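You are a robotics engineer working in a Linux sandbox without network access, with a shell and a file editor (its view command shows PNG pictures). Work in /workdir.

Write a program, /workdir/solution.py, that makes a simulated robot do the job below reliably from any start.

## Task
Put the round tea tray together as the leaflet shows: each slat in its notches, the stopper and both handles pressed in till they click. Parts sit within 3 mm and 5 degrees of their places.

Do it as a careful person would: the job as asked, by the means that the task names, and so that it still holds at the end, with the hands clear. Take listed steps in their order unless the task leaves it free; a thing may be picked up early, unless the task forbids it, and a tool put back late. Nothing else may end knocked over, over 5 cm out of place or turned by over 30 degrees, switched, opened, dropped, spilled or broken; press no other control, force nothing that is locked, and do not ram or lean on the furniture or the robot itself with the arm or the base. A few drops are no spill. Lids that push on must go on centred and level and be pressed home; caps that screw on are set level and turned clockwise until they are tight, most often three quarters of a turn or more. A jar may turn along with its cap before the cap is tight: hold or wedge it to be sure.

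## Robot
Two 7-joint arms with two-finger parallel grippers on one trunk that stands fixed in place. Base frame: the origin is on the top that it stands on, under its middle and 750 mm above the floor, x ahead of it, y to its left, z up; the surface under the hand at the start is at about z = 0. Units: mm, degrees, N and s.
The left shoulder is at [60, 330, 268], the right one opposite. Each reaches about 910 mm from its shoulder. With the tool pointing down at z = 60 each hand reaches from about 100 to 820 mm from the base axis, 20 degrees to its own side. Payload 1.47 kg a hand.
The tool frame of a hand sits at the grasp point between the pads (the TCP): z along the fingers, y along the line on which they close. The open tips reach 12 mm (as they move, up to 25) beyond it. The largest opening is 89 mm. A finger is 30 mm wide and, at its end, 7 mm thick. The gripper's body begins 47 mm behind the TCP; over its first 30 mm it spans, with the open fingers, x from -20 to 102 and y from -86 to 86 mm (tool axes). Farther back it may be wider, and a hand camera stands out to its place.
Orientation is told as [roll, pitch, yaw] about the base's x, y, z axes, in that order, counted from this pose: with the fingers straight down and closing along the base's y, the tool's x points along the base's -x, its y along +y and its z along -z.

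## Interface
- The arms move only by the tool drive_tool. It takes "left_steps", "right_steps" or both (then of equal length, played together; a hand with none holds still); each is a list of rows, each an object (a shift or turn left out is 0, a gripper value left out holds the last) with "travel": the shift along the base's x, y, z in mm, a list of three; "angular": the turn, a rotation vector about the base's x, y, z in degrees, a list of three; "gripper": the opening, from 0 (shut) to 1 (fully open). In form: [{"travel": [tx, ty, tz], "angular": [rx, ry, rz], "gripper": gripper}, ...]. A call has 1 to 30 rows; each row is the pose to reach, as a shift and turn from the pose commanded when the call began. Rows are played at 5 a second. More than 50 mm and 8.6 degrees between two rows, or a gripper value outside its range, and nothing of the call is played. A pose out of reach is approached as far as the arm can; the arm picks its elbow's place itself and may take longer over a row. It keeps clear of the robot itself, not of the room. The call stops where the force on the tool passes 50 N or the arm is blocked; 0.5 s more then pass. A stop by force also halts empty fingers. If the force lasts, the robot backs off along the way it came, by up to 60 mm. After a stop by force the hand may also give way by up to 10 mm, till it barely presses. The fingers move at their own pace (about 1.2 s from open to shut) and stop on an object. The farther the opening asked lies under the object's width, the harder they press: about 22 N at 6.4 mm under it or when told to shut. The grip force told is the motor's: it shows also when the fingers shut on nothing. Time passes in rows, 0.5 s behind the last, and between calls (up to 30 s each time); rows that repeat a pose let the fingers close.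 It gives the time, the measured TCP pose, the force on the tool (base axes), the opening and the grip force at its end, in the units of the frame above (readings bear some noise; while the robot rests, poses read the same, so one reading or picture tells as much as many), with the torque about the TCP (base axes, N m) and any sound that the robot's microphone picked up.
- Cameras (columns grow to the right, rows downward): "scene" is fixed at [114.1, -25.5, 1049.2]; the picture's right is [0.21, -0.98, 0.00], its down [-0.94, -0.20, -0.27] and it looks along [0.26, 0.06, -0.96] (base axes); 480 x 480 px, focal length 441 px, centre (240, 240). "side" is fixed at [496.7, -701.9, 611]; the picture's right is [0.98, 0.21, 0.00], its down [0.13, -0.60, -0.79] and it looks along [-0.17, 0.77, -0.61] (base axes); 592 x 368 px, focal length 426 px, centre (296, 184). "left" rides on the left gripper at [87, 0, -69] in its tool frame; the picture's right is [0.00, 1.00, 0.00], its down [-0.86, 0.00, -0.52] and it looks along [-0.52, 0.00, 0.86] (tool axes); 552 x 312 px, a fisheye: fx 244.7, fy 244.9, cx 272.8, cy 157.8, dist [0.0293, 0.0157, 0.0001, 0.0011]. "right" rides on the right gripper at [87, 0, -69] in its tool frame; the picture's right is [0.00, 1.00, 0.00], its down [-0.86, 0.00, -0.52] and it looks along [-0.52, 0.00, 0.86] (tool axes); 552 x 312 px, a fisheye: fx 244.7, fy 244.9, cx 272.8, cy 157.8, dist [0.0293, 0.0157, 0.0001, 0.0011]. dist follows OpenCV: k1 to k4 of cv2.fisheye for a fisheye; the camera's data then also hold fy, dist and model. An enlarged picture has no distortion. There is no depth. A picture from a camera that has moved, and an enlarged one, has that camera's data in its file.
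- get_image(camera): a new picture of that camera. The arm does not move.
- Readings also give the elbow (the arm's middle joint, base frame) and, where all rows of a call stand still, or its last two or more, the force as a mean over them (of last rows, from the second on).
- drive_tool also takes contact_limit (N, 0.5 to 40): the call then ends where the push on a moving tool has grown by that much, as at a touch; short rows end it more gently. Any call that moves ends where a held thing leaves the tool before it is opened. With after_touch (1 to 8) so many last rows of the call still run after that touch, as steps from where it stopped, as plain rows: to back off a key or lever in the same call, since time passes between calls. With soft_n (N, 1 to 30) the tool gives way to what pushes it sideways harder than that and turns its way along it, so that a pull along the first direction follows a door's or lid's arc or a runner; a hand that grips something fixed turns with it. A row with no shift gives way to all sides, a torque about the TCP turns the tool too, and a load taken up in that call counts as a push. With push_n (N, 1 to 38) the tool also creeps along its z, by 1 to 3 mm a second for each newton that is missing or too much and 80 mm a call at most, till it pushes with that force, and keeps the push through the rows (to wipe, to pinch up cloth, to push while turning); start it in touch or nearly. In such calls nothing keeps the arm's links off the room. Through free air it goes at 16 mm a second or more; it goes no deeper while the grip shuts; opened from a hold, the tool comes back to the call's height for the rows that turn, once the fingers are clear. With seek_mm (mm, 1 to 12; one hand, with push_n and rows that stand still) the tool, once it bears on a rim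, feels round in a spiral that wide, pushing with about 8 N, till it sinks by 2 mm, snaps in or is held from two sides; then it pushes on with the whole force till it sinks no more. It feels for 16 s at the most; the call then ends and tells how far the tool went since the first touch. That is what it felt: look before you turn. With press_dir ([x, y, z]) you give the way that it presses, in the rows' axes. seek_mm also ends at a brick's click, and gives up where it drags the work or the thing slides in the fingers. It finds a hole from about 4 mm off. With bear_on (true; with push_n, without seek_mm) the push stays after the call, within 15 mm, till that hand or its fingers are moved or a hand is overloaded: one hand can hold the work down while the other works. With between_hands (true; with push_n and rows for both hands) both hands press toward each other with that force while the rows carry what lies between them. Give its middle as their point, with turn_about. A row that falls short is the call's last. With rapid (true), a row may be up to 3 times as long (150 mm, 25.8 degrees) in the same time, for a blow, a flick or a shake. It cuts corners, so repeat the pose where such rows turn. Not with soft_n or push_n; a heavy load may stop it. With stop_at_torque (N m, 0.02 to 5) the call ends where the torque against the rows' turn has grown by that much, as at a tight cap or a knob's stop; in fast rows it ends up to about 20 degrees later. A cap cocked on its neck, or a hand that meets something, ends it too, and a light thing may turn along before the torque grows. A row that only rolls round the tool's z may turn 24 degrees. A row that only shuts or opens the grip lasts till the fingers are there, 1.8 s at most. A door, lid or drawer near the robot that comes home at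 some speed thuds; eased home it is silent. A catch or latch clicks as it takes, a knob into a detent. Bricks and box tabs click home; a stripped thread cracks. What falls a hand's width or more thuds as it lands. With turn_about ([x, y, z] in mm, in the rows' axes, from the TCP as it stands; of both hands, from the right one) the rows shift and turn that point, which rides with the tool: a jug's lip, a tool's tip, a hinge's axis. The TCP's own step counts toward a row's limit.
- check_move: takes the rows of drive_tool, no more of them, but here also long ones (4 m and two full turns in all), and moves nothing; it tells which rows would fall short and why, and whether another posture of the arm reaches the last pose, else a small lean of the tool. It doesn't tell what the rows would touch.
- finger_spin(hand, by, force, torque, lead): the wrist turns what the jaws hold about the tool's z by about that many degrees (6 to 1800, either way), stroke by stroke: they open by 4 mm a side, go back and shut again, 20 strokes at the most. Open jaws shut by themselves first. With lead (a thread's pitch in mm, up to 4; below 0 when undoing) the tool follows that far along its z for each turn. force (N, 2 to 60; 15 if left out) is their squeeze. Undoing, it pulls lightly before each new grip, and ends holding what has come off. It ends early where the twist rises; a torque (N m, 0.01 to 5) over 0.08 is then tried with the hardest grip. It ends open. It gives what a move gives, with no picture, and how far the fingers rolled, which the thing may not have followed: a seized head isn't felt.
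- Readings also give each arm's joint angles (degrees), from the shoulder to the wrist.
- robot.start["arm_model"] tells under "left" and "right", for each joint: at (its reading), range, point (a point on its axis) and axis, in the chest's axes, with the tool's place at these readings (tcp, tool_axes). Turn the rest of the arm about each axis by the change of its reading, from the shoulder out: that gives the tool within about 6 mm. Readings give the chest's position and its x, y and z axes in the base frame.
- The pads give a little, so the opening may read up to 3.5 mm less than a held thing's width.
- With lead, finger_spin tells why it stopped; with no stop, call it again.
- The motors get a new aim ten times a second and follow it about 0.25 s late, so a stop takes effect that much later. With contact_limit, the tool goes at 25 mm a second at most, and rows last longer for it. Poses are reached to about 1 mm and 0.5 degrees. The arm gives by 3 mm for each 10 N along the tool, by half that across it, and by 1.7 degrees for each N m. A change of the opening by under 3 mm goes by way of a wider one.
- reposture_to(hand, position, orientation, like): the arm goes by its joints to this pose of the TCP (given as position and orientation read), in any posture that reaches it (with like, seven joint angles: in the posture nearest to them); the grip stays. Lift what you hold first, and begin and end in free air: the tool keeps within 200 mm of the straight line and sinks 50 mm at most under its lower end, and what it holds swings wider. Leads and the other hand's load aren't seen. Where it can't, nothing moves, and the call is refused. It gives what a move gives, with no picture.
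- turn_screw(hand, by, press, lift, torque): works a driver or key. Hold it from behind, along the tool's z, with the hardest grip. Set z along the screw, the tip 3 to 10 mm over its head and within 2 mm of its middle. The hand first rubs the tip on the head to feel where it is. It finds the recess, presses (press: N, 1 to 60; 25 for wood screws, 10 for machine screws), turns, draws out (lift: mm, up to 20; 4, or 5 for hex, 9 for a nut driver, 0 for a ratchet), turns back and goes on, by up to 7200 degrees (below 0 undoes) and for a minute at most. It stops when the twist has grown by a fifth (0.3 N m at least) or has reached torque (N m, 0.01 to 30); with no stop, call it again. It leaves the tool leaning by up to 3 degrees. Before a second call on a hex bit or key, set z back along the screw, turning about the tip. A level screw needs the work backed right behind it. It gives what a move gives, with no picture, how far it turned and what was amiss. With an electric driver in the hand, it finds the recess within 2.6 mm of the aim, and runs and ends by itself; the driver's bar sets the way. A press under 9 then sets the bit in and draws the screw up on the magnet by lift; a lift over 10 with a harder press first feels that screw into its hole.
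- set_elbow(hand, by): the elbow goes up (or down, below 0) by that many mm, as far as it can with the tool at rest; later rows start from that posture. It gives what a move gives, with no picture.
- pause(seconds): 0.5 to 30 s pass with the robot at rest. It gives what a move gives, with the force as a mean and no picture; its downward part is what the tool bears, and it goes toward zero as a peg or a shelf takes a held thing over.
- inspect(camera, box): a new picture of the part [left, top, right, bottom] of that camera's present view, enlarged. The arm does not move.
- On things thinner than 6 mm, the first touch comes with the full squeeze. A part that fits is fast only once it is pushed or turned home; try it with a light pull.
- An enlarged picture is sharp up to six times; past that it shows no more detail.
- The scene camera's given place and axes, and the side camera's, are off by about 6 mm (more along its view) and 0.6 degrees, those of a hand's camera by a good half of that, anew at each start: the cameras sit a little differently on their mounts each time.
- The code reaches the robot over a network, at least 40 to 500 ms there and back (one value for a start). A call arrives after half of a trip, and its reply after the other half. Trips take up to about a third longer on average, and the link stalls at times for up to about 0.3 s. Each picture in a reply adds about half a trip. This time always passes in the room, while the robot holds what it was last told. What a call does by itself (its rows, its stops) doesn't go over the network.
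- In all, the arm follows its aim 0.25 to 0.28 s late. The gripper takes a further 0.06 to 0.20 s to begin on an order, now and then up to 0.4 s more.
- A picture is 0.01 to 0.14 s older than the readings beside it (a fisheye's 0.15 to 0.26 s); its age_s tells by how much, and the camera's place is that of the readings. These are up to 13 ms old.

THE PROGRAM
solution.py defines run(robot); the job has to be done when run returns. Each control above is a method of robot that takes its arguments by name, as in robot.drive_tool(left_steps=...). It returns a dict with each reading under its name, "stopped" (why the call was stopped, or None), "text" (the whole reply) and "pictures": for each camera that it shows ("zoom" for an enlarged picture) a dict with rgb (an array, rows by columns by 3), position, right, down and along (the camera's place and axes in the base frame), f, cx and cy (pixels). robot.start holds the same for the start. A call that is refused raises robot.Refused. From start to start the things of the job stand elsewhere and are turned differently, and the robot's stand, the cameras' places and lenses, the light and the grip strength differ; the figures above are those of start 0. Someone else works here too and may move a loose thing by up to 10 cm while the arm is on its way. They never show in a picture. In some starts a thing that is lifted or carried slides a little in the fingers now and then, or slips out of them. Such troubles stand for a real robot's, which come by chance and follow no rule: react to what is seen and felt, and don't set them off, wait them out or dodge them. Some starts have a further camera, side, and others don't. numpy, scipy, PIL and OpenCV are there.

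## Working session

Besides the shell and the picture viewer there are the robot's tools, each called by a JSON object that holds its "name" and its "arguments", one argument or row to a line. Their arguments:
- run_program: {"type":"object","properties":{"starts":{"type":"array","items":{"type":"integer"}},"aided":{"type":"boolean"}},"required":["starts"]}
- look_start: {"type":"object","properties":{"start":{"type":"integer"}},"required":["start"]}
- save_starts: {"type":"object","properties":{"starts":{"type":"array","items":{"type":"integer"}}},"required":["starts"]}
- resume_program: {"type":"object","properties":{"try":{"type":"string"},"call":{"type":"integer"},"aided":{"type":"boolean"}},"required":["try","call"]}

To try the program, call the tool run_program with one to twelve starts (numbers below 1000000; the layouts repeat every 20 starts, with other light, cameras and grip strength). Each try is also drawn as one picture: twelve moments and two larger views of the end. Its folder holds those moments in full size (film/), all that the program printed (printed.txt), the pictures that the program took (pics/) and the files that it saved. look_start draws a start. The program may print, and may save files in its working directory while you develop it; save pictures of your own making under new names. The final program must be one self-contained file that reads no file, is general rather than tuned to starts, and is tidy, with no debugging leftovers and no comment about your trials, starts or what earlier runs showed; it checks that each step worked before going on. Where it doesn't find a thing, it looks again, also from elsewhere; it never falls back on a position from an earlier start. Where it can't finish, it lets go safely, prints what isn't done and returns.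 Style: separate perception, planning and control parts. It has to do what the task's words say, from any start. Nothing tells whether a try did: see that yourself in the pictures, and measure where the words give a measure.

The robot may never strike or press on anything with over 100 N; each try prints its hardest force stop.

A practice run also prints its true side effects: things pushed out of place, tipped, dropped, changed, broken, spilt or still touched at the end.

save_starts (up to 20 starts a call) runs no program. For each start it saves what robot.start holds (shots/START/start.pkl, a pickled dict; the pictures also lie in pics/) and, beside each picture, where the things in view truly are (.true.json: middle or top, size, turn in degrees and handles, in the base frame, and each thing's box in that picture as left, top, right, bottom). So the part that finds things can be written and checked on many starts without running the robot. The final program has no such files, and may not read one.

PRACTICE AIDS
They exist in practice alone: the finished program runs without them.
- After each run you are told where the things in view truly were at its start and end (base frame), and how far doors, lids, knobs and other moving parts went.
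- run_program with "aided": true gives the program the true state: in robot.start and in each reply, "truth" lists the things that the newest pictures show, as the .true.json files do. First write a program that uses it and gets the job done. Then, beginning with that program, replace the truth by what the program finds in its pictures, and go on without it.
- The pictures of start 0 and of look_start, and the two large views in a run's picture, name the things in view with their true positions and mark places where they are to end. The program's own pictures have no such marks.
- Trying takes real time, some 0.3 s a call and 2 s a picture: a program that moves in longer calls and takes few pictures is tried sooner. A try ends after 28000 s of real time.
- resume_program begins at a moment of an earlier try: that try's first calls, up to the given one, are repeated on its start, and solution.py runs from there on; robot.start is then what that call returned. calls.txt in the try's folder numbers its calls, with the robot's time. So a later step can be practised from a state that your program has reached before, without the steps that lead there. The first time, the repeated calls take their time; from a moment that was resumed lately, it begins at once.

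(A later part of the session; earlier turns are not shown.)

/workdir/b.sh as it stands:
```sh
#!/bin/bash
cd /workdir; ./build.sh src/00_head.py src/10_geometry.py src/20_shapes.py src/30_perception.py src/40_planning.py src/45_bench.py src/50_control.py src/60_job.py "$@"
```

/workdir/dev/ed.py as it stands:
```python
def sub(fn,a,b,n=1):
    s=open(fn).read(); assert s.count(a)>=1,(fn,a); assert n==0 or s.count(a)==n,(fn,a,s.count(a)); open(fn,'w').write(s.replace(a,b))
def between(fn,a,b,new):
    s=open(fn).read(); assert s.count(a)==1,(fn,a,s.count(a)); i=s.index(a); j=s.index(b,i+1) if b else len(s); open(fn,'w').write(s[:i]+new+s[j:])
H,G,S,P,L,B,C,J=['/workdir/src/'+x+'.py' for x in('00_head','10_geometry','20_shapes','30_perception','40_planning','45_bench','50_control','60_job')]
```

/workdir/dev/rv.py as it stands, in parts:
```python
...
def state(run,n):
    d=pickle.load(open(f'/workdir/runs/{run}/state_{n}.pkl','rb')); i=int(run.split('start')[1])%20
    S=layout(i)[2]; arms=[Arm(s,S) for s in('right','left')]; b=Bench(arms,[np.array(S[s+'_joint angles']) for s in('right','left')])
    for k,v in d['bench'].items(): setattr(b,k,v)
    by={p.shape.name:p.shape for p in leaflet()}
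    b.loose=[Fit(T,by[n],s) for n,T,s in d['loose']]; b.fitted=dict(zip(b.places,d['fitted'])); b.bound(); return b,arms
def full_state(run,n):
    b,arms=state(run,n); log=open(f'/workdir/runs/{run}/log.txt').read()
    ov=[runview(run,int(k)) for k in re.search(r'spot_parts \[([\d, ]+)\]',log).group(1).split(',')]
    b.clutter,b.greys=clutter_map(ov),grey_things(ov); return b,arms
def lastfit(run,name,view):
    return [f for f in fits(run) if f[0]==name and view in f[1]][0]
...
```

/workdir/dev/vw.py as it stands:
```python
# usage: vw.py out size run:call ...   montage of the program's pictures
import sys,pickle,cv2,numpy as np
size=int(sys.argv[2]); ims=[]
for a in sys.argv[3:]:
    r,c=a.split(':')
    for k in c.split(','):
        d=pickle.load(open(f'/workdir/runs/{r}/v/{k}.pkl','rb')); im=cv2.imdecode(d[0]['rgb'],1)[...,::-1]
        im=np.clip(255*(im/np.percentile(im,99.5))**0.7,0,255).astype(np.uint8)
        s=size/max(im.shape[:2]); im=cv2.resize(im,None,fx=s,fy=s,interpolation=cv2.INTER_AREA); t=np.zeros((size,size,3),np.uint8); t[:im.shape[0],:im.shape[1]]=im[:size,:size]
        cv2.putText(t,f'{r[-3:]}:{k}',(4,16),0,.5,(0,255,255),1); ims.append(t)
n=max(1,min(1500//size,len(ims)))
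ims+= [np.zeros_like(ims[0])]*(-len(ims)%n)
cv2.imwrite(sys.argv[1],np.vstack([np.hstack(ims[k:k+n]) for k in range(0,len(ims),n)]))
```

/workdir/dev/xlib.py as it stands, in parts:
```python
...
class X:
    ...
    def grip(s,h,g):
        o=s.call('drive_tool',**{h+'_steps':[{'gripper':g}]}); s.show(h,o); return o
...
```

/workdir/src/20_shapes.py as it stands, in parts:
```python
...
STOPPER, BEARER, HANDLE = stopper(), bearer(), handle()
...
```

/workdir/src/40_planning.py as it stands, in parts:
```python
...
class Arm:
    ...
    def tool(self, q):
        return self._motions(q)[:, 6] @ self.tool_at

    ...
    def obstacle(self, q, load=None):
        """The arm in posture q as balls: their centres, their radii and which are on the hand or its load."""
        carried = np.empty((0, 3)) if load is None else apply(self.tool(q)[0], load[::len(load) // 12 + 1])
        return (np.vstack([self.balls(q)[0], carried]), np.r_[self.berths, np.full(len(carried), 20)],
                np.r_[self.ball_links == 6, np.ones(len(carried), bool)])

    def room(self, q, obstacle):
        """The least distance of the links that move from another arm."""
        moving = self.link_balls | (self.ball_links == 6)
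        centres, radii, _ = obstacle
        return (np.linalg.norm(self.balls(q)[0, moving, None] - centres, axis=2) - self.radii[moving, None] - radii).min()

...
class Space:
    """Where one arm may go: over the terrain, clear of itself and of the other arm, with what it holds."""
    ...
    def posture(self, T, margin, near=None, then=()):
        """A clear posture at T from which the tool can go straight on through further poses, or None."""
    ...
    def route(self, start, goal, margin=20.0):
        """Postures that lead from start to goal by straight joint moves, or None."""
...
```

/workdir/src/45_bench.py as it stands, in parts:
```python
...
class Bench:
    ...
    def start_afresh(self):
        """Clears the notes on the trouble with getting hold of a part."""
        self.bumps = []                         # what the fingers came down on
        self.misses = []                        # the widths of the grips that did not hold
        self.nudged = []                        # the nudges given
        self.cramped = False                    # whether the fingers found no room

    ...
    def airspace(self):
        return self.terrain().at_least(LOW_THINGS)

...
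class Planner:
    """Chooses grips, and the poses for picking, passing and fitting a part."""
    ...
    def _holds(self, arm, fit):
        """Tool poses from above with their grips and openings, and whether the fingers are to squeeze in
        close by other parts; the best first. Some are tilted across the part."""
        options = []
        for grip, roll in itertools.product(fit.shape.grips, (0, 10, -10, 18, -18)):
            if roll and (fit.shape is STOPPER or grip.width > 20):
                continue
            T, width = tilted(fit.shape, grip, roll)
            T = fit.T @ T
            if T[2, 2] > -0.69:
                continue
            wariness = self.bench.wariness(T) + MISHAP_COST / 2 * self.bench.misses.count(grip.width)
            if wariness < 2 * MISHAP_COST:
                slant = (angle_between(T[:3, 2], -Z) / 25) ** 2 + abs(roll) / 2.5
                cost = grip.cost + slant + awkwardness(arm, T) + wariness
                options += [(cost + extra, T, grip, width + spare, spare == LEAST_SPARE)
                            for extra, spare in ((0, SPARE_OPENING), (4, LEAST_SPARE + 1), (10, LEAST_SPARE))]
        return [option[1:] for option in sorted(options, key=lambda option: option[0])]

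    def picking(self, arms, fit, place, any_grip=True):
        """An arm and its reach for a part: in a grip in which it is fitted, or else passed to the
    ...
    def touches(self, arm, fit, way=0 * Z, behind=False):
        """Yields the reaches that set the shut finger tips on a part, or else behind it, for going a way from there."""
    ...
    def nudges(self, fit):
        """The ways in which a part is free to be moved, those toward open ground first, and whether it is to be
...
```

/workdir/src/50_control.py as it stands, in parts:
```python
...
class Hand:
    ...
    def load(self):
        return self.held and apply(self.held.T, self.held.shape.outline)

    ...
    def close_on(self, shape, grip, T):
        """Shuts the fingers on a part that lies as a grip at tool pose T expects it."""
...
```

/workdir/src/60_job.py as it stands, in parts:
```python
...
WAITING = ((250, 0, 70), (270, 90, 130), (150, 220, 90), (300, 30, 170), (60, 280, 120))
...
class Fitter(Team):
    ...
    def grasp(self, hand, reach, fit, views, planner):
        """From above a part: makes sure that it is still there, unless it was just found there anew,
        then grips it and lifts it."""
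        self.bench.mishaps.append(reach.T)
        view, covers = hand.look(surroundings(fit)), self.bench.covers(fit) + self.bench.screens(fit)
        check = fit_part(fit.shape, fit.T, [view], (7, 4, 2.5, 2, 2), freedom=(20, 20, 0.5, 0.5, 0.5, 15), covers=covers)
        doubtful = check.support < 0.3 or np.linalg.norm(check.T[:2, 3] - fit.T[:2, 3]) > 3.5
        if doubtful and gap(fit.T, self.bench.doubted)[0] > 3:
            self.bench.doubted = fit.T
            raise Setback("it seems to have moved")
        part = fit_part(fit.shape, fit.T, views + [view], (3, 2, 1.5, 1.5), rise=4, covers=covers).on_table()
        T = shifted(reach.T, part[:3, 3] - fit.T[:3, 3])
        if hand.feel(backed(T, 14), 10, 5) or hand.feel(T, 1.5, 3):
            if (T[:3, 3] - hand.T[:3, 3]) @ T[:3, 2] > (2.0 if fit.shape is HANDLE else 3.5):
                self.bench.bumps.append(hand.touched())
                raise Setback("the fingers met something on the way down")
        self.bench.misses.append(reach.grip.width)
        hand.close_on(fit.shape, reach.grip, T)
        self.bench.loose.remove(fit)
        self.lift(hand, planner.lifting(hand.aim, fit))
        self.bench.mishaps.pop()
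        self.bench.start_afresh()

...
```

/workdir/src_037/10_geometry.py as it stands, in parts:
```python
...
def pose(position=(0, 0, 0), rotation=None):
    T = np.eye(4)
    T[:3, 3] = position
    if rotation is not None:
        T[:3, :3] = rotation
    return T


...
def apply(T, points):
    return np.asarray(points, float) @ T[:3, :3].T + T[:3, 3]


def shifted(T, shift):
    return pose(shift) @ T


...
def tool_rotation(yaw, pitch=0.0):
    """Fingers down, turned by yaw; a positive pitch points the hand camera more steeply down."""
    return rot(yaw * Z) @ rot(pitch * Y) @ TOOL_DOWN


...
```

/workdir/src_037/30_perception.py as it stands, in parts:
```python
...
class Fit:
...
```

```bash
cd /workdir/dev; cat > t12.py <<'E'
from rv import *
import time,glob
rows=pickle.load(open('/tmp/rows.pkl','rb'))
def states(run): return sorted(int(re.search(r'state_(\d+)',f)[1]) for f in glob.glob(f'/workdir/runs/{run}/state_*'))
n=0
for i,r in enumerate(rows):
    if r[7][2]>480 and r[0][:3]>='032':
        k=int(r[9][1:]); num=lambda j:int(rows[j][9][1:])
        a=i
        while rows[a-1][0]==r[0] and rows[a-1][1]==r[1] and num(a-1)==num(a)-1: a-=1
        z=i
        while rows[z+1][0]==r[0] and rows[z+1][1]==r[1] and num(z+1)==num(z)+1: z+=1
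        S=[s for s in states(r[0]) if s<k]
        if not S: continue
        b,arms=state(r[0],S[-1]); arm=arms[r[1]=='l']; oth=arms[r[1]!='l']
        sp=Space(arm,b.airspace(),16,None,oth.obstacle(np.array([0,-45,0,136,0,89,0.])))
        t=time.time(); R=sp.route(rows[a][2],rows[z][3])
        print(r[0],r[9],r[1],'old',[int(rows[j][7][2]) for j in range(a,z+1)],'new',R and [int(arm.tool(q)[0][2,3]) for q in R],'%.1fs'%(time.time()-t))
E
timeout 550 python t12.py
```

```text
032_start906 #658 r old [511, 197] new [343, 191] 0.1s
032_start906 #668 r old [511, 338] new [346, 337] 0.1s
032_start906 #754 l old [505, 368, 338] new [290, 337] 0.2s
032_start907 #515 l old [244, 287, 496, 512, 504, 393, 346, 309, 312] new [389, 394, 411, 417, 425, 427, 429, 429, 314] 1.8s
032_start907 #516 l old [244, 287, 496, 512, 504, 393, 346, 309, 312] new [389, 394, 411, 417, 425, 427, 429, 429, 314] 1.8s
032_start907 #517 l old [244, 287, 496, 512, 504, 393, 346, 309, 312] new [389, 394, 411, 417, 425, 427, 429, 429, 314] 1.8s
032_start907 #530 l old [638, 634, 636, 637, 659, 337] new [381, 396, 385, 348, 336] 3.4s
032_start907 #531 l old [638, 634, 636, 637, 659, 337] new [381, 396, 385, 348, 336] 3.5s
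032_start907 #532 l old [638, 634, 636, 637, 659, 337] new [381, 396, 385, 348, 336] 3.5s
032_start907 #533 l old [638, 634, 636, 637, 659, 337] new [381, 396, 385, 348, 336] 3.5s
032_start907 #534 l old [638, 634, 636, 637, 659, 337] new [381, 396, 385, 348, 336] 4.2s
032_start915 #79 r old [200, 498, 199, 98] new [204, 205, 94] 0.8s
032_start915 #414 r old [486, 197] new [197] 0.0s
032_start932 #111 l old [528] new [523] 0.0s
032_start937 #542 r old [485, 197] new [193] 0.0s
032_start937 #555 r old [485, 196] new [197] 0.0s
032_start937 #558 r old [655, 196] new [191] 0.0s
032_start937 #568 r old [487, 197] new [197] 0.0s
032_start937 #571 r old [657, 197] new [191] 0.0s
032_start952 #556 l old [630, 144] new [306, 145] 0.4s
032_start952 #634 l old [522, 97] new [133, 147, 95] 1.7s
032_start953 #224 l old [719, 173] new [242, 174] 0.3s
032_start953 #270 r old [269, 700, 337] new [319, 336] 0.0s
032_start953 #645 r old [589, 244, 196] new [198] 0.0s
032_start953 #803 l old [488, 337] new [244, 337] 0.4s
032_start953 #871 l old [691, 337] new [330, 337] 0.1s
032_start953 #950 r old [591, 210] new [319, 212] 0.0s
034_start721 #116 r old [199, 619, 199, 88] new [169, 239, 239, 169, 90] 0.2s
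034_start721 #309 r old [488, 198] new [399, 199] 0.1s
034_start727 #437 r old [494, 196] new [328, 198] 0.1s
034_start727 #447 r old [492, 338] new [324, 336] 0.1s
034_start727 #727 l old [505, 384, 338] new [336] 0.0s
034_start728 #443 l old [481, 278, 240] new [236] 0.0s
034_start729 #294 r old [484, 196] new [192] 0.0s
034_start731 #397 r old [537, 116] new [343, 114] 0.9s
034_start732 #491 l old [200, 793, 339] new [170, 291, 475, 333, 336] 0.6s
034_start733 #228 l old [654, 338] new [255, 337] 0.4s
034_start733 #296 r old [589, 243, 197] new [198] 0.0s
034_start733 #472 l old [745, 211] new [259, 211] 0.4s
034_start734 #280 r old [519, 285, 227, 197] new [198] 0.0s
034_start735 #279 r old [485, 195] new [197] 0.0s
034_start735 #318 r old [655, 270] new [319, 319, 274] 0.1s
034_start735 #428 l old [751, 211] new [354, 206] 0.1s
034_start737 #328 r old [486, 196] new [197] 0.0s
034_start737 #331 r old [656, 196] new [191] 0.0s
034_start737 #365 r old [288, 769, 269] new [319, 319, 273] 0.1s
035_start742 #549 r old [255, 328, 387, 584, 417, 347, 252, 237, 215, 211] new [319, 209] 0.0s
035_start743 #194 r old [534] new [534] 0.0s
035_start743 #335 r old [544, 277, 223, 197] new [194] 0.0s
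035_start744 #353 r old [486, 197] new [399, 192] 0.1s
035_start745 #294 r old [528, 288, 227, 197] new [194] 0.0s
035_start746 #213 r old [496, 196] new [328, 194] 0.1s
035_start746 #223 r old [494, 338] new [328, 337] 0.1s
035_start746 #328 r old [512, 196] new [343, 191] 0.1s
035_start746 #338 r old [510, 337] new [343, 337] 0.1s
035_start746 #471 l old [506, 384, 338] new [290, 337] 0.2s
035_start746 #508 l old [257, 331, 393, 647, 398] new [328, 398] 0.1s
035_start750 #281 r old [487, 196] new [335, 192] 0.1s
035_start752 #220 r old [530, 287, 227, 196] new [194] 0.0s
035_start752 #474 r old [483, 278, 239] new [238] 0.0s
035_start756 #202 r old [645, 259, 196] new [193] 0.0s
035_start756 #634 r old [313, 653, 307, 214, 210] new [319, 209] 0.0s
035_start758 #318 r old [514] new [519] 0.0s
035_start759 #274 r old [711, 336] new [319, 337] 0.0s
036_start941 #110 r old [200, 614, 200, 89] new [169, 239, 239, 169, 90] 0.1s
036_start944 #400 r old [487, 196] new [335, 193] 0.1s
036_start947 #444 r old [502, 197] new [334, 198] 0.1s
036_start947 #450 r old [502, 337] new [334, 336] 0.1s
036_start947 #454 r old [502, 196] new [333, 198] 0.1s
036_start947 #466 r old [503, 337] new [331, 336] 0.1s
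036_start949 #359 r old [483, 196] new [192] 0.0s
036_start949 #722 l old [490, 199, 110] new [298, 106] 0.4s
036_start951 #559 r old [200, 539, 200, 110] new [199, 396, 346, 199, 107] 0.7s
036_start953 #272 r old [270, 699, 338] new [319, 336] 0.0s
036_start953 #383 l old [489, 176] new [229, 174] 0.3s
036_start955 #180 l old [714, 202] new [338, 207] 0.1s
036_start955 #190 l old [634, 337] new [335] 0.0s
036_start955 #449 r old [645, 195] new [201] 0.0s
036_start955 #508 r old [484, 197] new [197] 0.0s
036_start955 #570 r old [288, 769, 271] new [319, 319, 274] 0.0s
036_start957 #520 r old [485, 196] new [197] 0.0s
036_start957 #523 r old [656, 195] new [191] 0.0s
036_start959 #429 r old [488, 196] new [336, 193] 0.1s
037_start781 #114 r old [200, 571] new [572] 0.0s
037_start781 #116 r old [538, 200, 171] new [444, 157, 90] 0.2s
037_start781 #428 r old [488, 196] new [336, 192] 0.1s
037_start788 #395 l old [481, 277, 239] new [236] 0.0s
037_start789 #321 r old [485, 196] new [197] 0.0s
037_start789 #506 r old [200, 626, 199, 110] new [319, 319, 109] 0.1s
037_start794 #274 r old [724, 281, 196] new [198] 0.0s
037_start796 #480 l old [482, 277, 239] new [242] 0.0s
037_start797 #321 r old [485, 196] new [197] 0.0s
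037_start797 #324 r old [654, 196] new [199] 0.0s
```

```bash
cd /workdir/dev; cat > t13.py <<'E'
from rv import *
import time,glob
for f in ['50_control','60_job']: exec(compile(open(f'/workdir/src/{f}.py').read(),f,'exec'))
rows=pickle.load(open('/tmp/rows.pkl','rb'))
def states(run): return sorted(int(re.search(r'state_(\d+)',f)[1]) for f in glob.glob(f'/workdir/runs/{run}/state_*'))
for run,k in(('032_start932',111),('035_start743',194),('035_start758',318)):
    i=[j for j,r in enumerate(rows) if r[0]==run and r[9]==f'#{k}'][0]; r=rows[i]
    z=i+1
    while int(rows[z+1][9][1:])==int(rows[z][9][1:])+1: z+=1
    b,arms=state(run,[s for s in states(run) if s<k][-1]); arm=arms[r[1]=='l']; oth=arms[r[1]!='l']
    sp=Space(arm,b.airspace(),16,None,oth.obstacle(rows[i+1][2])); fut=oth.obstacle(rows[z][3])
    out=[]
    for ahead,outward,up in WAITING+((300,30,260),(330,60,200),(230,130,200)):
        T=pose(arm.shoulder+(ahead,np.sign(arm.shoulder[1])*outward,up),tool_rotation(180)); q=sp.posture(T,5)
        out.append(None if q is None else round(arm.room(q,fut)))
    print(run,r[1],rows[z][1],out)
run='037_start789'; b,arms=full_state(run,[s for s in states(run) if s<447][-1])
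b.loose=[x for x in b.loose if x.T[0,3]>480]
for n in (447,): 
    f=lastfit(run,'measure_part',n); fit=Fit(f[3],HANDLE); b.loose.append(fit)
    for dx in (0,-30,-70,-130):
        fit.T=shifted(f[3],dx*X); P=Planner(b,fit); t=time.time(); a,re_=P.picking(arms,fit,b.places[-1]); print(dx,re_ and (re_.grip.width,re_.grip.cost,re_.opening),'%.1f'%(time.time()-t))
        print('  ',[(w.round()[:2].tolist(),bh,any(any(P.touches(a,fit,w,bh)) for a in arms[:1])) for w,bh in P.nudges(fit)])
im=np.clip(P.ground.heights[400:800,200:600]*4,0,255).astype(np.uint8); im=cv2.cvtColor(im,cv2.COLOR_GRAY2BGR)
for p in apply(f[3],HANDLE.outline): cv2.circle(im,(int(p[1]+800-200),int(p[0]+250-400)),1,(0,0,255),-1)
cv2.imwrite('/tmp/a.png',cv2.resize(im[::-1,::-1],None,fx=1.6,fy=1.6))
E
timeout 550 python t13.py
```

```text
032_start932 l r [41, 118, None, 132, None, None, 159, None]
035_start743 r l [374, 390, 347, 403, 341, None, 394, 377]
035_start758 r l [161, 224, 178, 215, 161, None, 221, 209]
0 (50, 0.0, 59.0) 1.3
   [([18.0, 0.0], True, True), ([13.0, -13.0], True, True), ([13.0, 13.0], True, True), ([0.0, 18.0], True, True), ([-0.0, -18.0], True, True), ([-13.0, -13.0], True, True), ([18.0, 0.0], False, True), ([13.0, -13.0], False, True), ([13.0, 13.0], False, True), ([-13.0, 13.0], True, True), ([-18.0, 0.0], True, True), ([0.0, 18.0], False, True), ([-0.0, -18.0], False, True), ([-13.0, -13.0], False, True), ([-13.0, 13.0], False, True), ([-18.0, 0.0], False, True)]
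-30 (8, 4.21, np.float64(52.56778368176332)) 2.9
   [([18.0, 0.0], True, True), ([13.0, -13.0], True, True), ([13.0, 13.0], True, True), ([18.0, 0.0], False, True), ([-0.0, -18.0], True, True), ([13.0, -13.0], False, True), ([13.0, 13.0], False, True), ([-0.0, -18.0], False, True), ([-13.0, -13.0], True, True), ([0.0, 18.0], True, True), ([-13.0, -13.0], False, True), ([0.0, 18.0], False, True)]
-70 None 0.6
   [([13.0, -13.0], True, False), ([18.0, 0.0], True, True), ([-0.0, -18.0], True, False), ([13.0, -13.0], False, False), ([18.0, 0.0], False, False), ([-0.0, -18.0], False, False), ([-13.0, -13.0], True, True), ([13.0, 13.0], True, True), ([-13.0, -13.0], False, False), ([13.0, 13.0], False, False), ([-18.0, 0.0], True, True), ([0.0, 18.0], True, True), ([-18.0, 0.0], False, False), ([0.0, 18.0], False, False)]
-130 None 0.6
   [([-0.0, -18.0], True, True), ([13.0, -13.0], True, False), ([-0.0, -18.0], False, False), ([-13.0, -13.0], True, False), ([13.0, -13.0], False, False), ([-13.0, -13.0], False, True), ([18.0, 0.0], True, False), ([-18.0, 0.0], True, False), ([18.0, 0.0], False, False), ([-18.0, 0.0], False, False), ([13.0, 13.0], True, True), ([-13.0, 13.0], True, True), ([0.0, 18.0], True, True), ([13.0, 13.0], False, False), ([-13.0, 13.0], False, True), ([0.0, 18.0], False, False)]
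```

View /tmp/a.png

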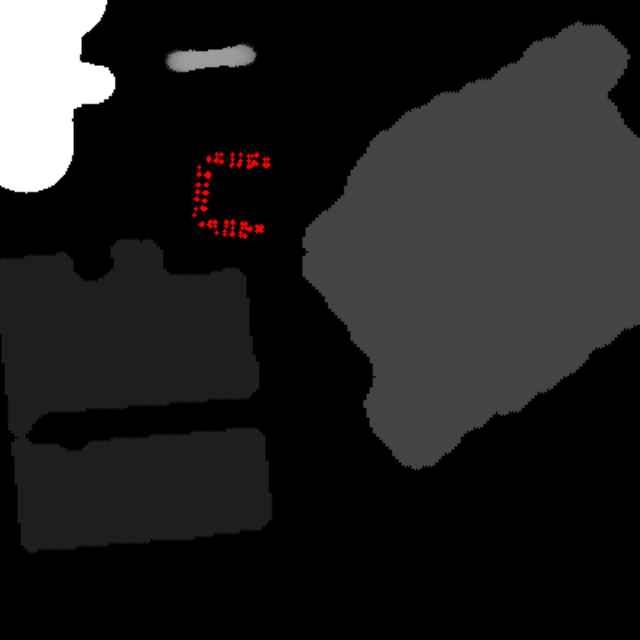

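```bash
cd /workdir; ls runs/037_start789 | head -20; grep -a -E "measure_part" runs/037_start789/log.txt | tail -14 | cut -c1-120; grep -a "spot_parts" runs/037_start789/log.txt | cut -c1-60 | uniq | awk '{print $2,$3,$4,$5,$6,$7}' | uniq
```

```text
calls.txt
film
film.png
fits.pkl
log.txt
pics
printed.txt
solution.py
state_129.pkl
state_159.pkl
state_184.pkl
state_209.pkl
state_234.pkl
state_258.pkl
state_284.pkl
state_337.pkl
state_406.pkl
state_528.pkl
state_64.pkl
state_94.pkl
 measure_part [532, 534] handle [ 393.9 -343.4    6. ] yaw 179.4 pitch 1.5 roll 95.6 s 0.68 l 247 1.1s
 measure_part [546, 548] handle [ 380.4 -343.3    6. ] yaw 179.3 pitch 1.4 roll 95.4 s 0.67 l 245 1.1s
 measure_part [560, 562] handle [ 368.  -342.3    6. ] yaw 177.8 pitch 1.7 roll 95.5 s 0.68 l 251 1.1s
 measure_part [574, 576] handle [ 355.8 -341.     6. ] yaw 175.6 pitch 1.5 roll 95.4 s 0.70 l 250 1.1s
 measure_part [589, 591] None 1.1s
 measure_part [616, 618] handle [ 355.8 -340.9    6.1] yaw 175.4 pitch 1.5 roll 95.8 s 0.69 l 254 1.1s
 measure_part [630, 632] handle [ 343.7 -340.3    6. ] yaw 173.2 pitch 1.7 roll 95.4 s 0.70 l 249 1.1s
 measure_part [644, 646] handle [ 331.1 -338.     6.1] yaw 171.4 pitch 1.7 roll 95.7 s 0.71 l 246 1.0s
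 measure_part [658, 660] handle [ 318.3 -335.4    6.1] yaw 169.1 pitch 1.7 roll 95.6 s 0.72 l 245 0.9s
 measure_part [672, 674] handle [ 307.3 -332.6    6.1] yaw 167.7 pitch 1.8 roll 95.6 s 0.71 l 246 1.0s
 measure_part [686, 688] handle [ 294.4 -328.5    6.1] yaw 164.5 pitch 1.8 roll 95.4 s 0.69 l 245 1.0s
 measure_part [698, 700] None 1.1s
 measure_part [724, 726] handle [ 294.4 -328.5    6.1] yaw 164.5 pitch 1.7 roll 95.6 s 0.66 l 256 0.7s
 measure_part [738, 740] handle [ 294.6 -328.6    6. ] yaw 164.3 pitch 1.5 roll 95.5 s 0.67 l 253 0.8s
[6, 12, 18, 25, 31, 37]
[341, 343, 345, 348, 350, 352]
[425, 427, 429, 432, 434, 436]
[594, 596, 598, 601, 603, 605]
[702, 704, 706, 709, 711, 713]
```

```bash
cd /workdir; python dev/vw.py /tmp/a.png 420 037_start789:12,18,427,429,704,706,532,616,738
```

```text
(no output)
```

View /tmp/a.png

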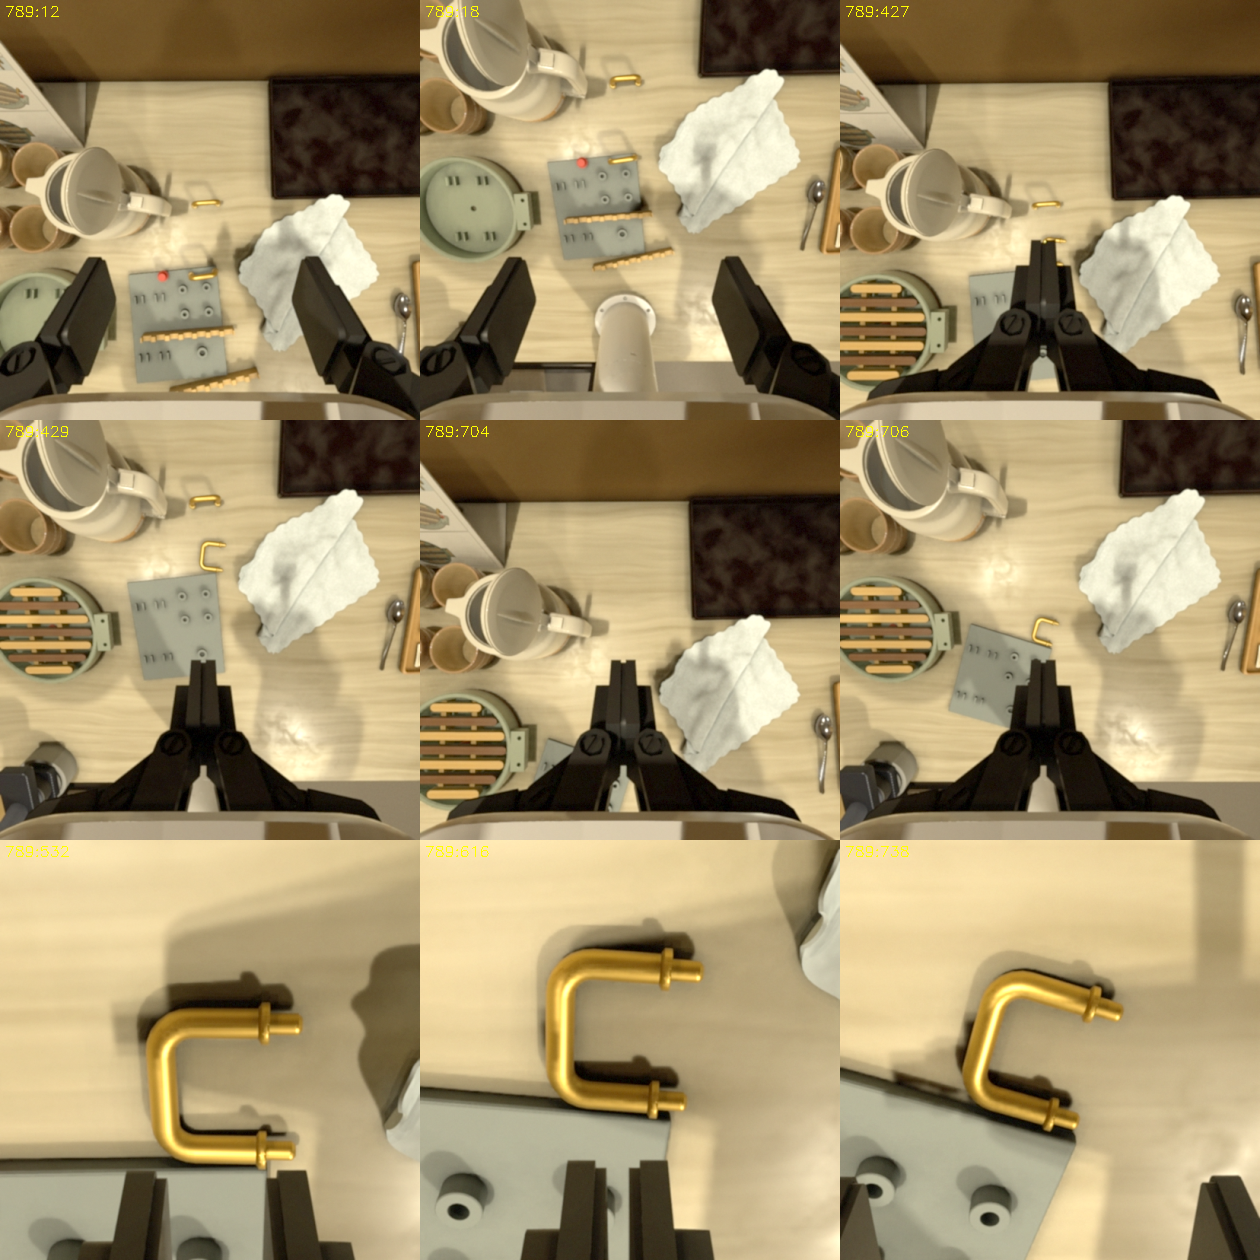

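```bash
cd /workdir/dev; cat > e41.py <<'E'
from ed import *
sub(B,'MISHAP_COST / 2 * self.bench.misses','MISHAP_COST * self.bench.misses')
sub(B,'the widths of the grips that did not hold','the widths of the grips that did not close on it')
E
python e41.py; python - <<'E'
from ed import *
sub(J,'''        hand.close_on(fit.shape, reach.grip, T)
''','''        hand.close_on(fit.shape, reach.grip, T)
        self.bench.misses.pop()
''')
E
cd ..; ./b.sh dev/hooks.py; cd dev; timeout 300 python t6.py; cat t10.py | head -30; grep -a -h -B12 -A1 "SETBACK grasp Setback the fingers did not close" ../runs/03[2-7]*/log.txt | grep -a -E "== grasp|drive r \(2, array\(\[\], dtype=float64\), 0.0\)|drive l \(2, array\(\[\], dtype=float64\), 0.0\)" | grep -v "53, 2.25" | cut -c1-200 | head -50
```

```text
2642 solution.py
['short pale slat', 'short pale slat', 'handle', 'handle']
fell in True 9 [70.   1.2 36.3]
False bearer ['bearer', 'bearer', 'stopper'] 9 9 0.0 False [<env.Boxes object at 0x7f8404932350>]
Grip(T=array([[-1.  ,  0.  ,  0.  , 15.  ],
       [ 0.  ,  1.  ,  0.  ,  0.  ],
       [ 0.  ,  0.  , -1.  , 22.57],
       [ 0.  ,  0.  ,  0.  ,  1.  ]]), width=8, cost=0.5625, fits=True)
[10, 16]
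bearer 16 0.0
handle 16 0.0
longest dark slat 16 0.0
from rv import *
import glob
for f in ['50_control','60_job']: exec(compile(open(f'/workdir/src/{f}.py').read(),f,'exec'))
def states(run): return sorted(int(re.search(r'state_(\d+)',f)[1]) for f in glob.glob(f'/workdir/runs/{run}/state_*'))
run='035_start756'; b,arms=full_state(run,states(run)[-1]); print(len(b.fitted))
S=lambda:[v for v in b.snaps.values()]
b.heed(True,[302,0,40]); print(S()); b.heed(True,[310,106,79]); print(S()); b.heed(False,[265.6,139,64]); print(S()); b.heed(True,[298,-106,81]); print(S()); b.heed(False,[302,20,81]); print(S())
f=lastfit(run,'measure_part',505); fit=Fit(f[3],HANDLE); b.loose=[fit]; P=Planner(b,fit)
arm,r=P.picking(arms,fit,b.places[-1]); print(r and (r.T[:3,3].round(),r.T[:3,2].round(2)))
for way,behind in P.nudges(fit)[:6]: print('   ',way.round(),behind,[bool(next(P.touches(a,fit,way,behind),None)) for a in arms])
own=Fit(b.goal(b.places[10]),HANDLE); b.unbook(b.places[10],own); print([next(Planner(b,own).touches(a,own)).T[:3,3].round(1) for a in arms]); b.book(b.places[10],own); print(len(b.fitted),len(b.loose))
g=HANDLE.grips[0]; print([r.T[:2,3].round() for r in Planner(b).restings(arms[0],HANDLE,inv(g.T),g.width,True)][:5])
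b.fitted[b.places[11]]=b.places[11].T; 
for pl in b.places[3:10]:
    sl=Fit(shifted(b.goal(pl),2*Z),pl.shape); P=Planner(b); print([[bool(next(P.touches(a,sl,way),None)) for a in arms] for way in(3*Y,2*X)])
== grasp left T [265.5 352.6  45.6] yaw 3.7 pitch -12.7 roll -171.2 grip (13, 0.5625, array([ 0.4,  0. , 26.4])) long pale slat[266.  356.6  19.5]   [real 941 cpu 48]
  #402 t=610 drive l (2, array([], dtype=float64), 0.0)  -> [267.6, 351.9, 51.2] F [-3.3, 2.2, 14.7] o 0.0 g 22.0  
== grasp left T [304.8 151.7  58.8] yaw -89.5 pitch 0.5 roll 173.6 grip (14, 1.25, array([50. , 22.8,  0. ])) longest dark slat[302.7 101.5  36.6]   [real 682 cpu 52]
  #330 t=465 drive l (2, array([], dtype=float64), 0.0)  -> [304.3, 152.5, 59.1] F [-0.3, -0.9, 0.4] o 17.8 g 27.7  
== grasp left T [209.  126.   23.6] yaw -134.6 pitch 4.9 roll 179.0 grip (50, 0.0, array([ 0. , 18.4,  5. ])) handle[204.2 121.6   5.7]   [real 1544 cpu 79]
  #563 t=1004 drive l (2, array([], dtype=float64), 0.0)  -> [210.9, 124.2, 25.2] F [1.2, -1.3, 4.3] o 0.0 g 22.3  
== grasp left T [548.6 214.8  38.4] yaw -44.7 pitch 7.7 roll 173.8 grip (13, 0.5625, array([ 0.4,  0. , 26.4])) short pale slat[544.5 214.9  12.3]   [real 734 cpu 32]
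  #292 t=484 drive l (2, array([], dtype=float64), 0.0)  -> [547.2, 215.1, 38.1] F [-1.0, -0.6, 0.6] o 0.0 g 22.7  
== grasp left T [234.1  35.3  76.4] yaw 82.8 pitch -2.7 roll 170.2 grip (14, 2.875, array([36.6, 27.2,  0. ])) short pale slat[232.7  15.3  36. ]   [real 1560 cpu 100]
  #580 t=1007 drive l (2, array([], dtype=float64), 0.0)  -> [234.6, 36.7, 74.5] F [0.6, -0.9, 1.4] o 0.3 g 22.7  
== grasp left T [565.4 170.3  30.7] yaw 123.6 pitch 0.3 roll 177.5 grip (13, 0.0, array([ 0. ,  0. , 23.2])) short pale slat[566.2 171.    7.5]   [real 754 cpu 33]
  #297 t=485 drive l (2, array([], dtype=float64), 0.0)  -> [565.4, 169.3, 31.7] F [-0.5, 0.2, 0.7] o 0.0 g 22.5  
  #457 t=745 drive r (2, array([], dtype=float64), 0.0)  -> [435.0, -357.1, 35.2] F [0.2, -0.5, 2.5] o 0.0 g 15.2 row 2 : the held thing left the tool 
  #472 t=770 drive r (2, array([], dtype=float64), 0.0)  -> [421.0, -357.3, 35.3] F [0.7, -0.4, 1.3] o 0.0 g 13.3 row 2 : the held thing left the tool 
  #486 t=797 drive r (2, array([], dtype=float64), 0.0)  -> [415.3, -356.2, 35.2] F [0.3, 0.7, 2.5] o 0.0 g 14.9 row 2 : the held thing left the tool 
  #541 t=891 drive r (2, array([], dtype=float64), 0.0)  -> [402.1, -356.3, 35.1] F [0.2, -0.6, 3.4] o 0.0 g 20.6 row 2 : the held thing left the tool 
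  #555 t=916 drive r (2, array([], dtype=float64), 0.0)  -> [388.3, -356.3, 35.1] F [-0.5, 0.0, 0.8] o 0.1 g 20.6 row 2 : the held thing left the tool 
  #569 t=940 drive r (2, array([], dtype=float64), 0.0)  -> [375.2, -355.5, 34.9] F [-1.2, -0.2, 5.7] o 0.2 g 21.9 row 2 : the held thing left the tool 
  #625 t=1039 drive r (2, array([], dtype=float64), 0.0)  -> [362.6, -353.9, 35.4] F [1.6, -0.3, 1.9] o 0.0 g 13.2 row 2 : the held thing left the tool 
  #639 t=1066 drive r (2, array([], dtype=float64), 0.0)  -> [349.2, -353.4, 35.2] F [0.7, -0.3, 1.9] o 0.1 g 14.6 row 2 : the held thing left the tool 
  #653 t=1093 drive r (2, array([], dtype=float64), 0.0)  -> [336.6, -352.0, 35.1] F [0.2, 0.1, 4.2] o 0.1 g 3.0 row 2 : the held thing left the tool 
  #667 t=1119 drive r (2, array([], dtype=float64), 0.0)  -> [325.1, -348.1, 35.1] F [1.2, -1.0, 2.9] o 0.0 g 17.0 row 2 : the held thing left the tool 
  #681 t=1143 drive r (2, array([], dtype=float64), 0.0)  -> [311.5, -346.3, 34.9] F [0.9, 0.0, 5.9] o 0.0 g 20.3 row 2 : the held thing left the tool 
== grasp left T [548.1 184.2  30.6] yaw -87.2 pitch 0.0 roll 179.8 grip (13, 0.0, array([ 0. ,  0. , 23.2])) short pale slat[548.  184.2   7.4]   [real 694 cpu 30]
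  #276 t=432 drive l (2, array([], dtype=float64), 0.0)  -> [548.5, 184.3, 31.1] F [0.0, -0.6, -0.6] o 0.1 g 22.4  
```

```bash
cd /workdir/dev; sed -i -E 's/b\.heed\((True|False),(\[[^]]*\])\)/b.heed(\1,np.array([\2,[310,330,338]]))/g' t10.py; timeout 300 python t10.py | head -8; cd ..; for p in "548.6 214.8" "565.4 170.3" "548.1 184.2"; do f=$(grep -a -l "grasp left T \[$p" runs/03*/log.txt); echo $f; grep -a -B14 -A32 "grasp left T \[$p" $f | grep -a -E "measure_part|fit in|== grasp|SETBACK grasp|drive" | cut -c1-190; done
```

```text
11
[None, True, None]
[None, True, None]
[None, False, None]
[None, False, True]
[None, False, False]
(array([244., 143.,  29.]), array([ 0.33, -0.17, -0.93]))
    [-13.  13.   0.] True [True, True]
runs/035_start759/log.txt
 measure_part [279, 283] short pale slat [544.5 214.9  12.3] yaw 133.7 pitch 7.2 roll 6.1 s 0.76 l 410 0.3s
  #284 t=471 drive l (2, array([], dtype=float64), 0.24719101123595505)  -> [548.2, 216.5, 120.1] F [0.3, -0.2, -0.6] o 22.1 g 0.2  
== grasp left T [548.6 214.8  38.4] yaw -44.7 pitch 7.7 roll 173.8 grip (13, 0.5625, array([ 0.4,  0. , 26.4])) short pale slat[544.5 214.9  12.3]   [real 734 cpu 32]
 fit in grasp [289] short pale slat [544.2 215.   12. ] yaw 134.1 pitch 7.0 roll 6.2 s 0.69 l 388 from [544.5 214.9  12.3] yaw 133.7 pitch 7.2 roll 6.1
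 fit in grasp [279, 283, 289] short pale slat [544.4 215.   11.9] yaw 133.9 pitch 6.8 roll 6.0 s 0.71 l 401 from [544.5 214.9  12.3] yaw 133.7 pitch 7.2 roll 6.1
  #290 t=480 drive l (6, array([  0.6,  -6.8, -40.5]), '') {'contact_limit': 5} -> [548.0, 217.0, 51.5] F [0.4, -0.5, 0.2] o 22.1 g 0.1  
  #291 t=483 drive l (11, array([  0.3,  -2.4, -13.8]), '') {'contact_limit': 3} -> [547.3, 215.1, 38.1] F [-0.6, 0.2, -0.1] o 22.1 g 0.1  
  #292 t=484 drive l (2, array([], dtype=float64), 0.0)  -> [547.2, 215.1, 38.1] F [-1.0, -0.6, 0.6] o 0.0 g 22.7  
   SETBACK grasp Setback the fingers did not close on it as they should
  #293 t=486 drive l (2, array([], dtype=float64), 0.04157303370786517)  -> [547.2, 215.1, 38.0] F [0.2, -0.7, -0.3] o 3.9 g 0.0  
  #294 t=489 drive l (9, array([-1.2, 10.2, 59.1]), '') {'contact_limit': 8} -> [547.0, 224.7, 98.1] F [0.2, -0.8, 0.2] o 3.9 g 0.0  
  #295 t=490 drive l (2, array([0., 0., 1.]), '') {'contact_limit': 8} -> [547.0, 224.5, 99.0] F [0.2, 0.4, 0.2] o 3.9 g 0.0  
 measure_part [297, 299] short pale slat [325.3 378.   19.4] yaw 25.9 pitch 0.4 roll 0.9 s 0.86 l 388 0.3s
  #300 t=498 drive l (2, array([], dtype=float64), 0.24719101123595505)  -> [327.3, 375.9, 127.5] F [-0.1, -0.6, -0.6] o 22.1 g 0.0  
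== grasp left T [325.3 377.6  42.6] yaw 25.9 pitch 0.4 roll -179.1 grip (13, 0.0, array([ 0. ,  0. , 23.2])) short pale slat[325.3 378.   19.4]   [real 766 cpu 34]
 fit in grasp [303] short pale slat [325.6 378.8  19.4] yaw 25.9 pitch 0.4 roll 0.5 s 0.91 l 389 from [325.3 378.   19.4] yaw 25.9 pitch 0.4 roll 0.9
 fit in grasp [297, 299, 303] short pale slat [325.3 378.3  18.8] yaw 26.0 pitch 0.0 roll -0.2 s 0.86 l 392 from [325.3 378.   19.4] yaw 25.9 pitch 0.4 roll 0.9
  #304 t=504 drive l (5, array([ -0. ,   0.8, -33.1]), '') {'contact_limit': 5} -> [324.8, 377.8, 56.3] F [0.5, 0.0, -0.9] o 22.1 g 0.0  
runs/037_start789/log.txt
 measure_part [286, 288] short pale slat [566.2 171.    7.5] yaw 123.6 pitch 0.3 roll -2.5 s 0.74 l 385 0.2s
  #289 t=471 drive l (2, array([], dtype=float64), 0.24719101123595505)  -> [573.8, 138.8, 113.2] F [-0.8, -0.7, 1.1] o 21.8 g 0.0  
== grasp left T [565.4 170.3  30.7] yaw 123.6 pitch 0.3 roll 177.5 grip (13, 0.0, array([ 0. ,  0. , 23.2])) short pale slat[566.2 171.    7.5]   [real 754 cpu 33]
 fit in grasp [294] short pale slat [566.  171.    7.5] yaw 123.6 pitch 0.2 roll -2.5 s 0.71 l 389 from [566.2 171.    7.5] yaw 123.6 pitch 0.3 roll -2.5
 fit in grasp [286, 288, 294] short pale slat [566.1 171.    7.5] yaw 123.6 pitch 0.3 roll -2.5 s 0.73 l 388 from [566.2 171.    7.5] yaw 123.6 pitch 0.3 roll -2.5
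  #295 t=480 drive l (6, array([  1.4,   1.3, -44.9]), '') {'contact_limit': 5} -> [564.0, 169.5, 44.4] F [0.6, -0.3, 0.4] o 21.8 g 0.0  
  #296 t=483 drive l (11, array([  0.5,   0.4, -14. ]), '') {'contact_limit': 3} -> [565.3, 169.3, 31.7] F [-0.6, -0.4, 0.6] o 21.8 g 0.1  
  #297 t=485 drive l (2, array([], dtype=float64), 0.0)  -> [565.4, 169.3, 31.7] F [-0.5, 0.2, 0.7] o 0.0 g 22.5  
   SETBACK grasp Setback the fingers did not close on it as they should
  #298 t=486 drive l (2, array([], dtype=float64), 0.04157303370786517)  -> [565.4, 169.3, 31.7] F [0.0, 0.5, -0.3] o 4.0 g 0.0  
  #299 t=490 drive l (9, array([-2. , -1.7, 59.9]), '') {'contact_limit': 8} -> [564.1, 168.5, 89.5] F [-0.2, -0.4, 0.0] o 4.0 g 0.0  
  #300 t=491 drive l (2, array([0., 0., 1.]), '') {'contact_limit': 8} -> [564.0, 168.3, 90.7] F [-0.4, -1.1, 0.2] o 4.0 g 0.0  
 measure_part [302, 304] None 0.2s
 measure_part [306, 308] short pale slat [342.7 372.4  13.3] yaw 11.0 pitch -8.1 roll -0.8 s 0.72 l 386 0.2s
  #309 t=505 drive l (2, array([], dtype=float64), 0.24719101123595505)  -> [344.5, 368.1, 122.2] F [-0.1, -0.1, -0.1] o 22.2 g 0.0  
runs/037_start795/log.txt
 measure_part [263, 267] short pale slat [548.  184.2   7.4] yaw 92.8 pitch -0.0 roll 0.2 s 0.82 l 428 0.2s
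  #268 t=419 drive l (2, array([], dtype=float64), 0.24719101123595505)  -> [552.7, 187.2, 115.6] F [-0.3, 0.4, 0.4] o 21.9 g 0.0  
== grasp left T [548.1 184.2  30.6] yaw -87.2 pitch 0.0 roll 179.8 grip (13, 0.0, array([ 0. ,  0. , 23.2])) short pale slat[548.  184.2   7.4]   [real 694 cpu 30]
 fit in grasp [273] short pale slat [548.7 183.2   7.4] yaw 93.0 pitch -0.3 roll 0.0 s 0.70 l 391 from [548.  184.2   7.4] yaw 92.8 pitch -0.0 roll 0.2
 fit in grasp [263, 267, 273] short pale slat [548.2 183.9   7.2] yaw 92.9 pitch -0.3 roll -0.9 s 0.78 l 416 from [548.  184.2   7.4] yaw 92.8 pitch -0.0 roll 0.2
  #274 t=428 drive l (6, array([  0. ,  -0.3, -44.3]), '') {'contact_limit': 5} -> [548.7, 184.0, 45.2] F [0.4, 0.5, 0.3] o 21.9 g 0.1  
  #275 t=430 drive l (11, array([ -0.1,  -0. , -14. ]), '') {'contact_limit': 3} -> [548.6, 184.3, 31.2] F [-0.4, -0.2, -1.0] o 21.9 g 0.0  
  #276 t=432 drive l (2, array([], dtype=float64), 0.0)  -> [548.5, 184.3, 31.1] F [0.0, -0.6, -0.6] o 0.1 g 22.4  
   SETBACK grasp Setback the fingers did not close on it as they should
  #277 t=433 drive l (2, array([], dtype=float64), 0.04269662921348315)  -> [548.6, 184.3, 31.1] F [-0.3, -0.2, -0.2] o 3.7 g 0.0  
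  #278 t=437 drive l (9, array([ 0.3,  0. , 60. ]), '') {'contact_limit': 8} -> [549.1, 183.5, 90.8] F [0.7, -0.2, -0.4] o 3.7 g 0.1  
  #279 t=438 drive l (2, array([0., 0., 1.]), '') {'contact_limit': 8} -> [548.8, 183.6, 91.8] F [-0.5, 0.6, -0.6] o 3.7 g 0.1  
 measure_part [281, 283] short pale slat [446.4 268.1  14.1] yaw 115.5 pitch -8.9 roll 4.7 s 0.82 l 418 0.2s
  #284 t=444 drive l (2, array([], dtype=float64), 0.24719101123595505)  -> [448.5, 264.3, 122.9] F [-0.1, -0.4, -0.8] o 21.9 g 0.0  
== grasp left T [446.6 272.1  37. ] yaw -64.5 pitch 8.9 roll 175.3 grip (13, 0.0, array([ 0. ,  0. , 23.2])) short pale slat[446.4 268.1  14.1]   [real 720 cpu 31]
 fit in grasp [287] short pale slat [446.7 267.9  14.1] yaw 115.7 pitch -9.0 roll 4.6 s 0.80 l 388 from [446.4 268.1  14.1] yaw 115.5 pitch -8.9 roll 4.7
 fit in grasp [281, 283, 287] short pale slat [446.5 268.   14.1] yaw 115.6 pitch -9.1 roll 4.4 s 0.81 l 408 from [446.4 268.1  14.1] yaw 115.5 pitch -8.9 roll 4.7
  #288 t=448 drive l (6, array([ -0.2,  -7.4, -41.4]), '') {'contact_limit': 5} -> [446.3, 274.1, 51.7] F [0.5, -0.6, -0.5] o 21.9 g 0.0  
```

```bash
cd /workdir; cp -r src src_038
```

```text
(no output)
```

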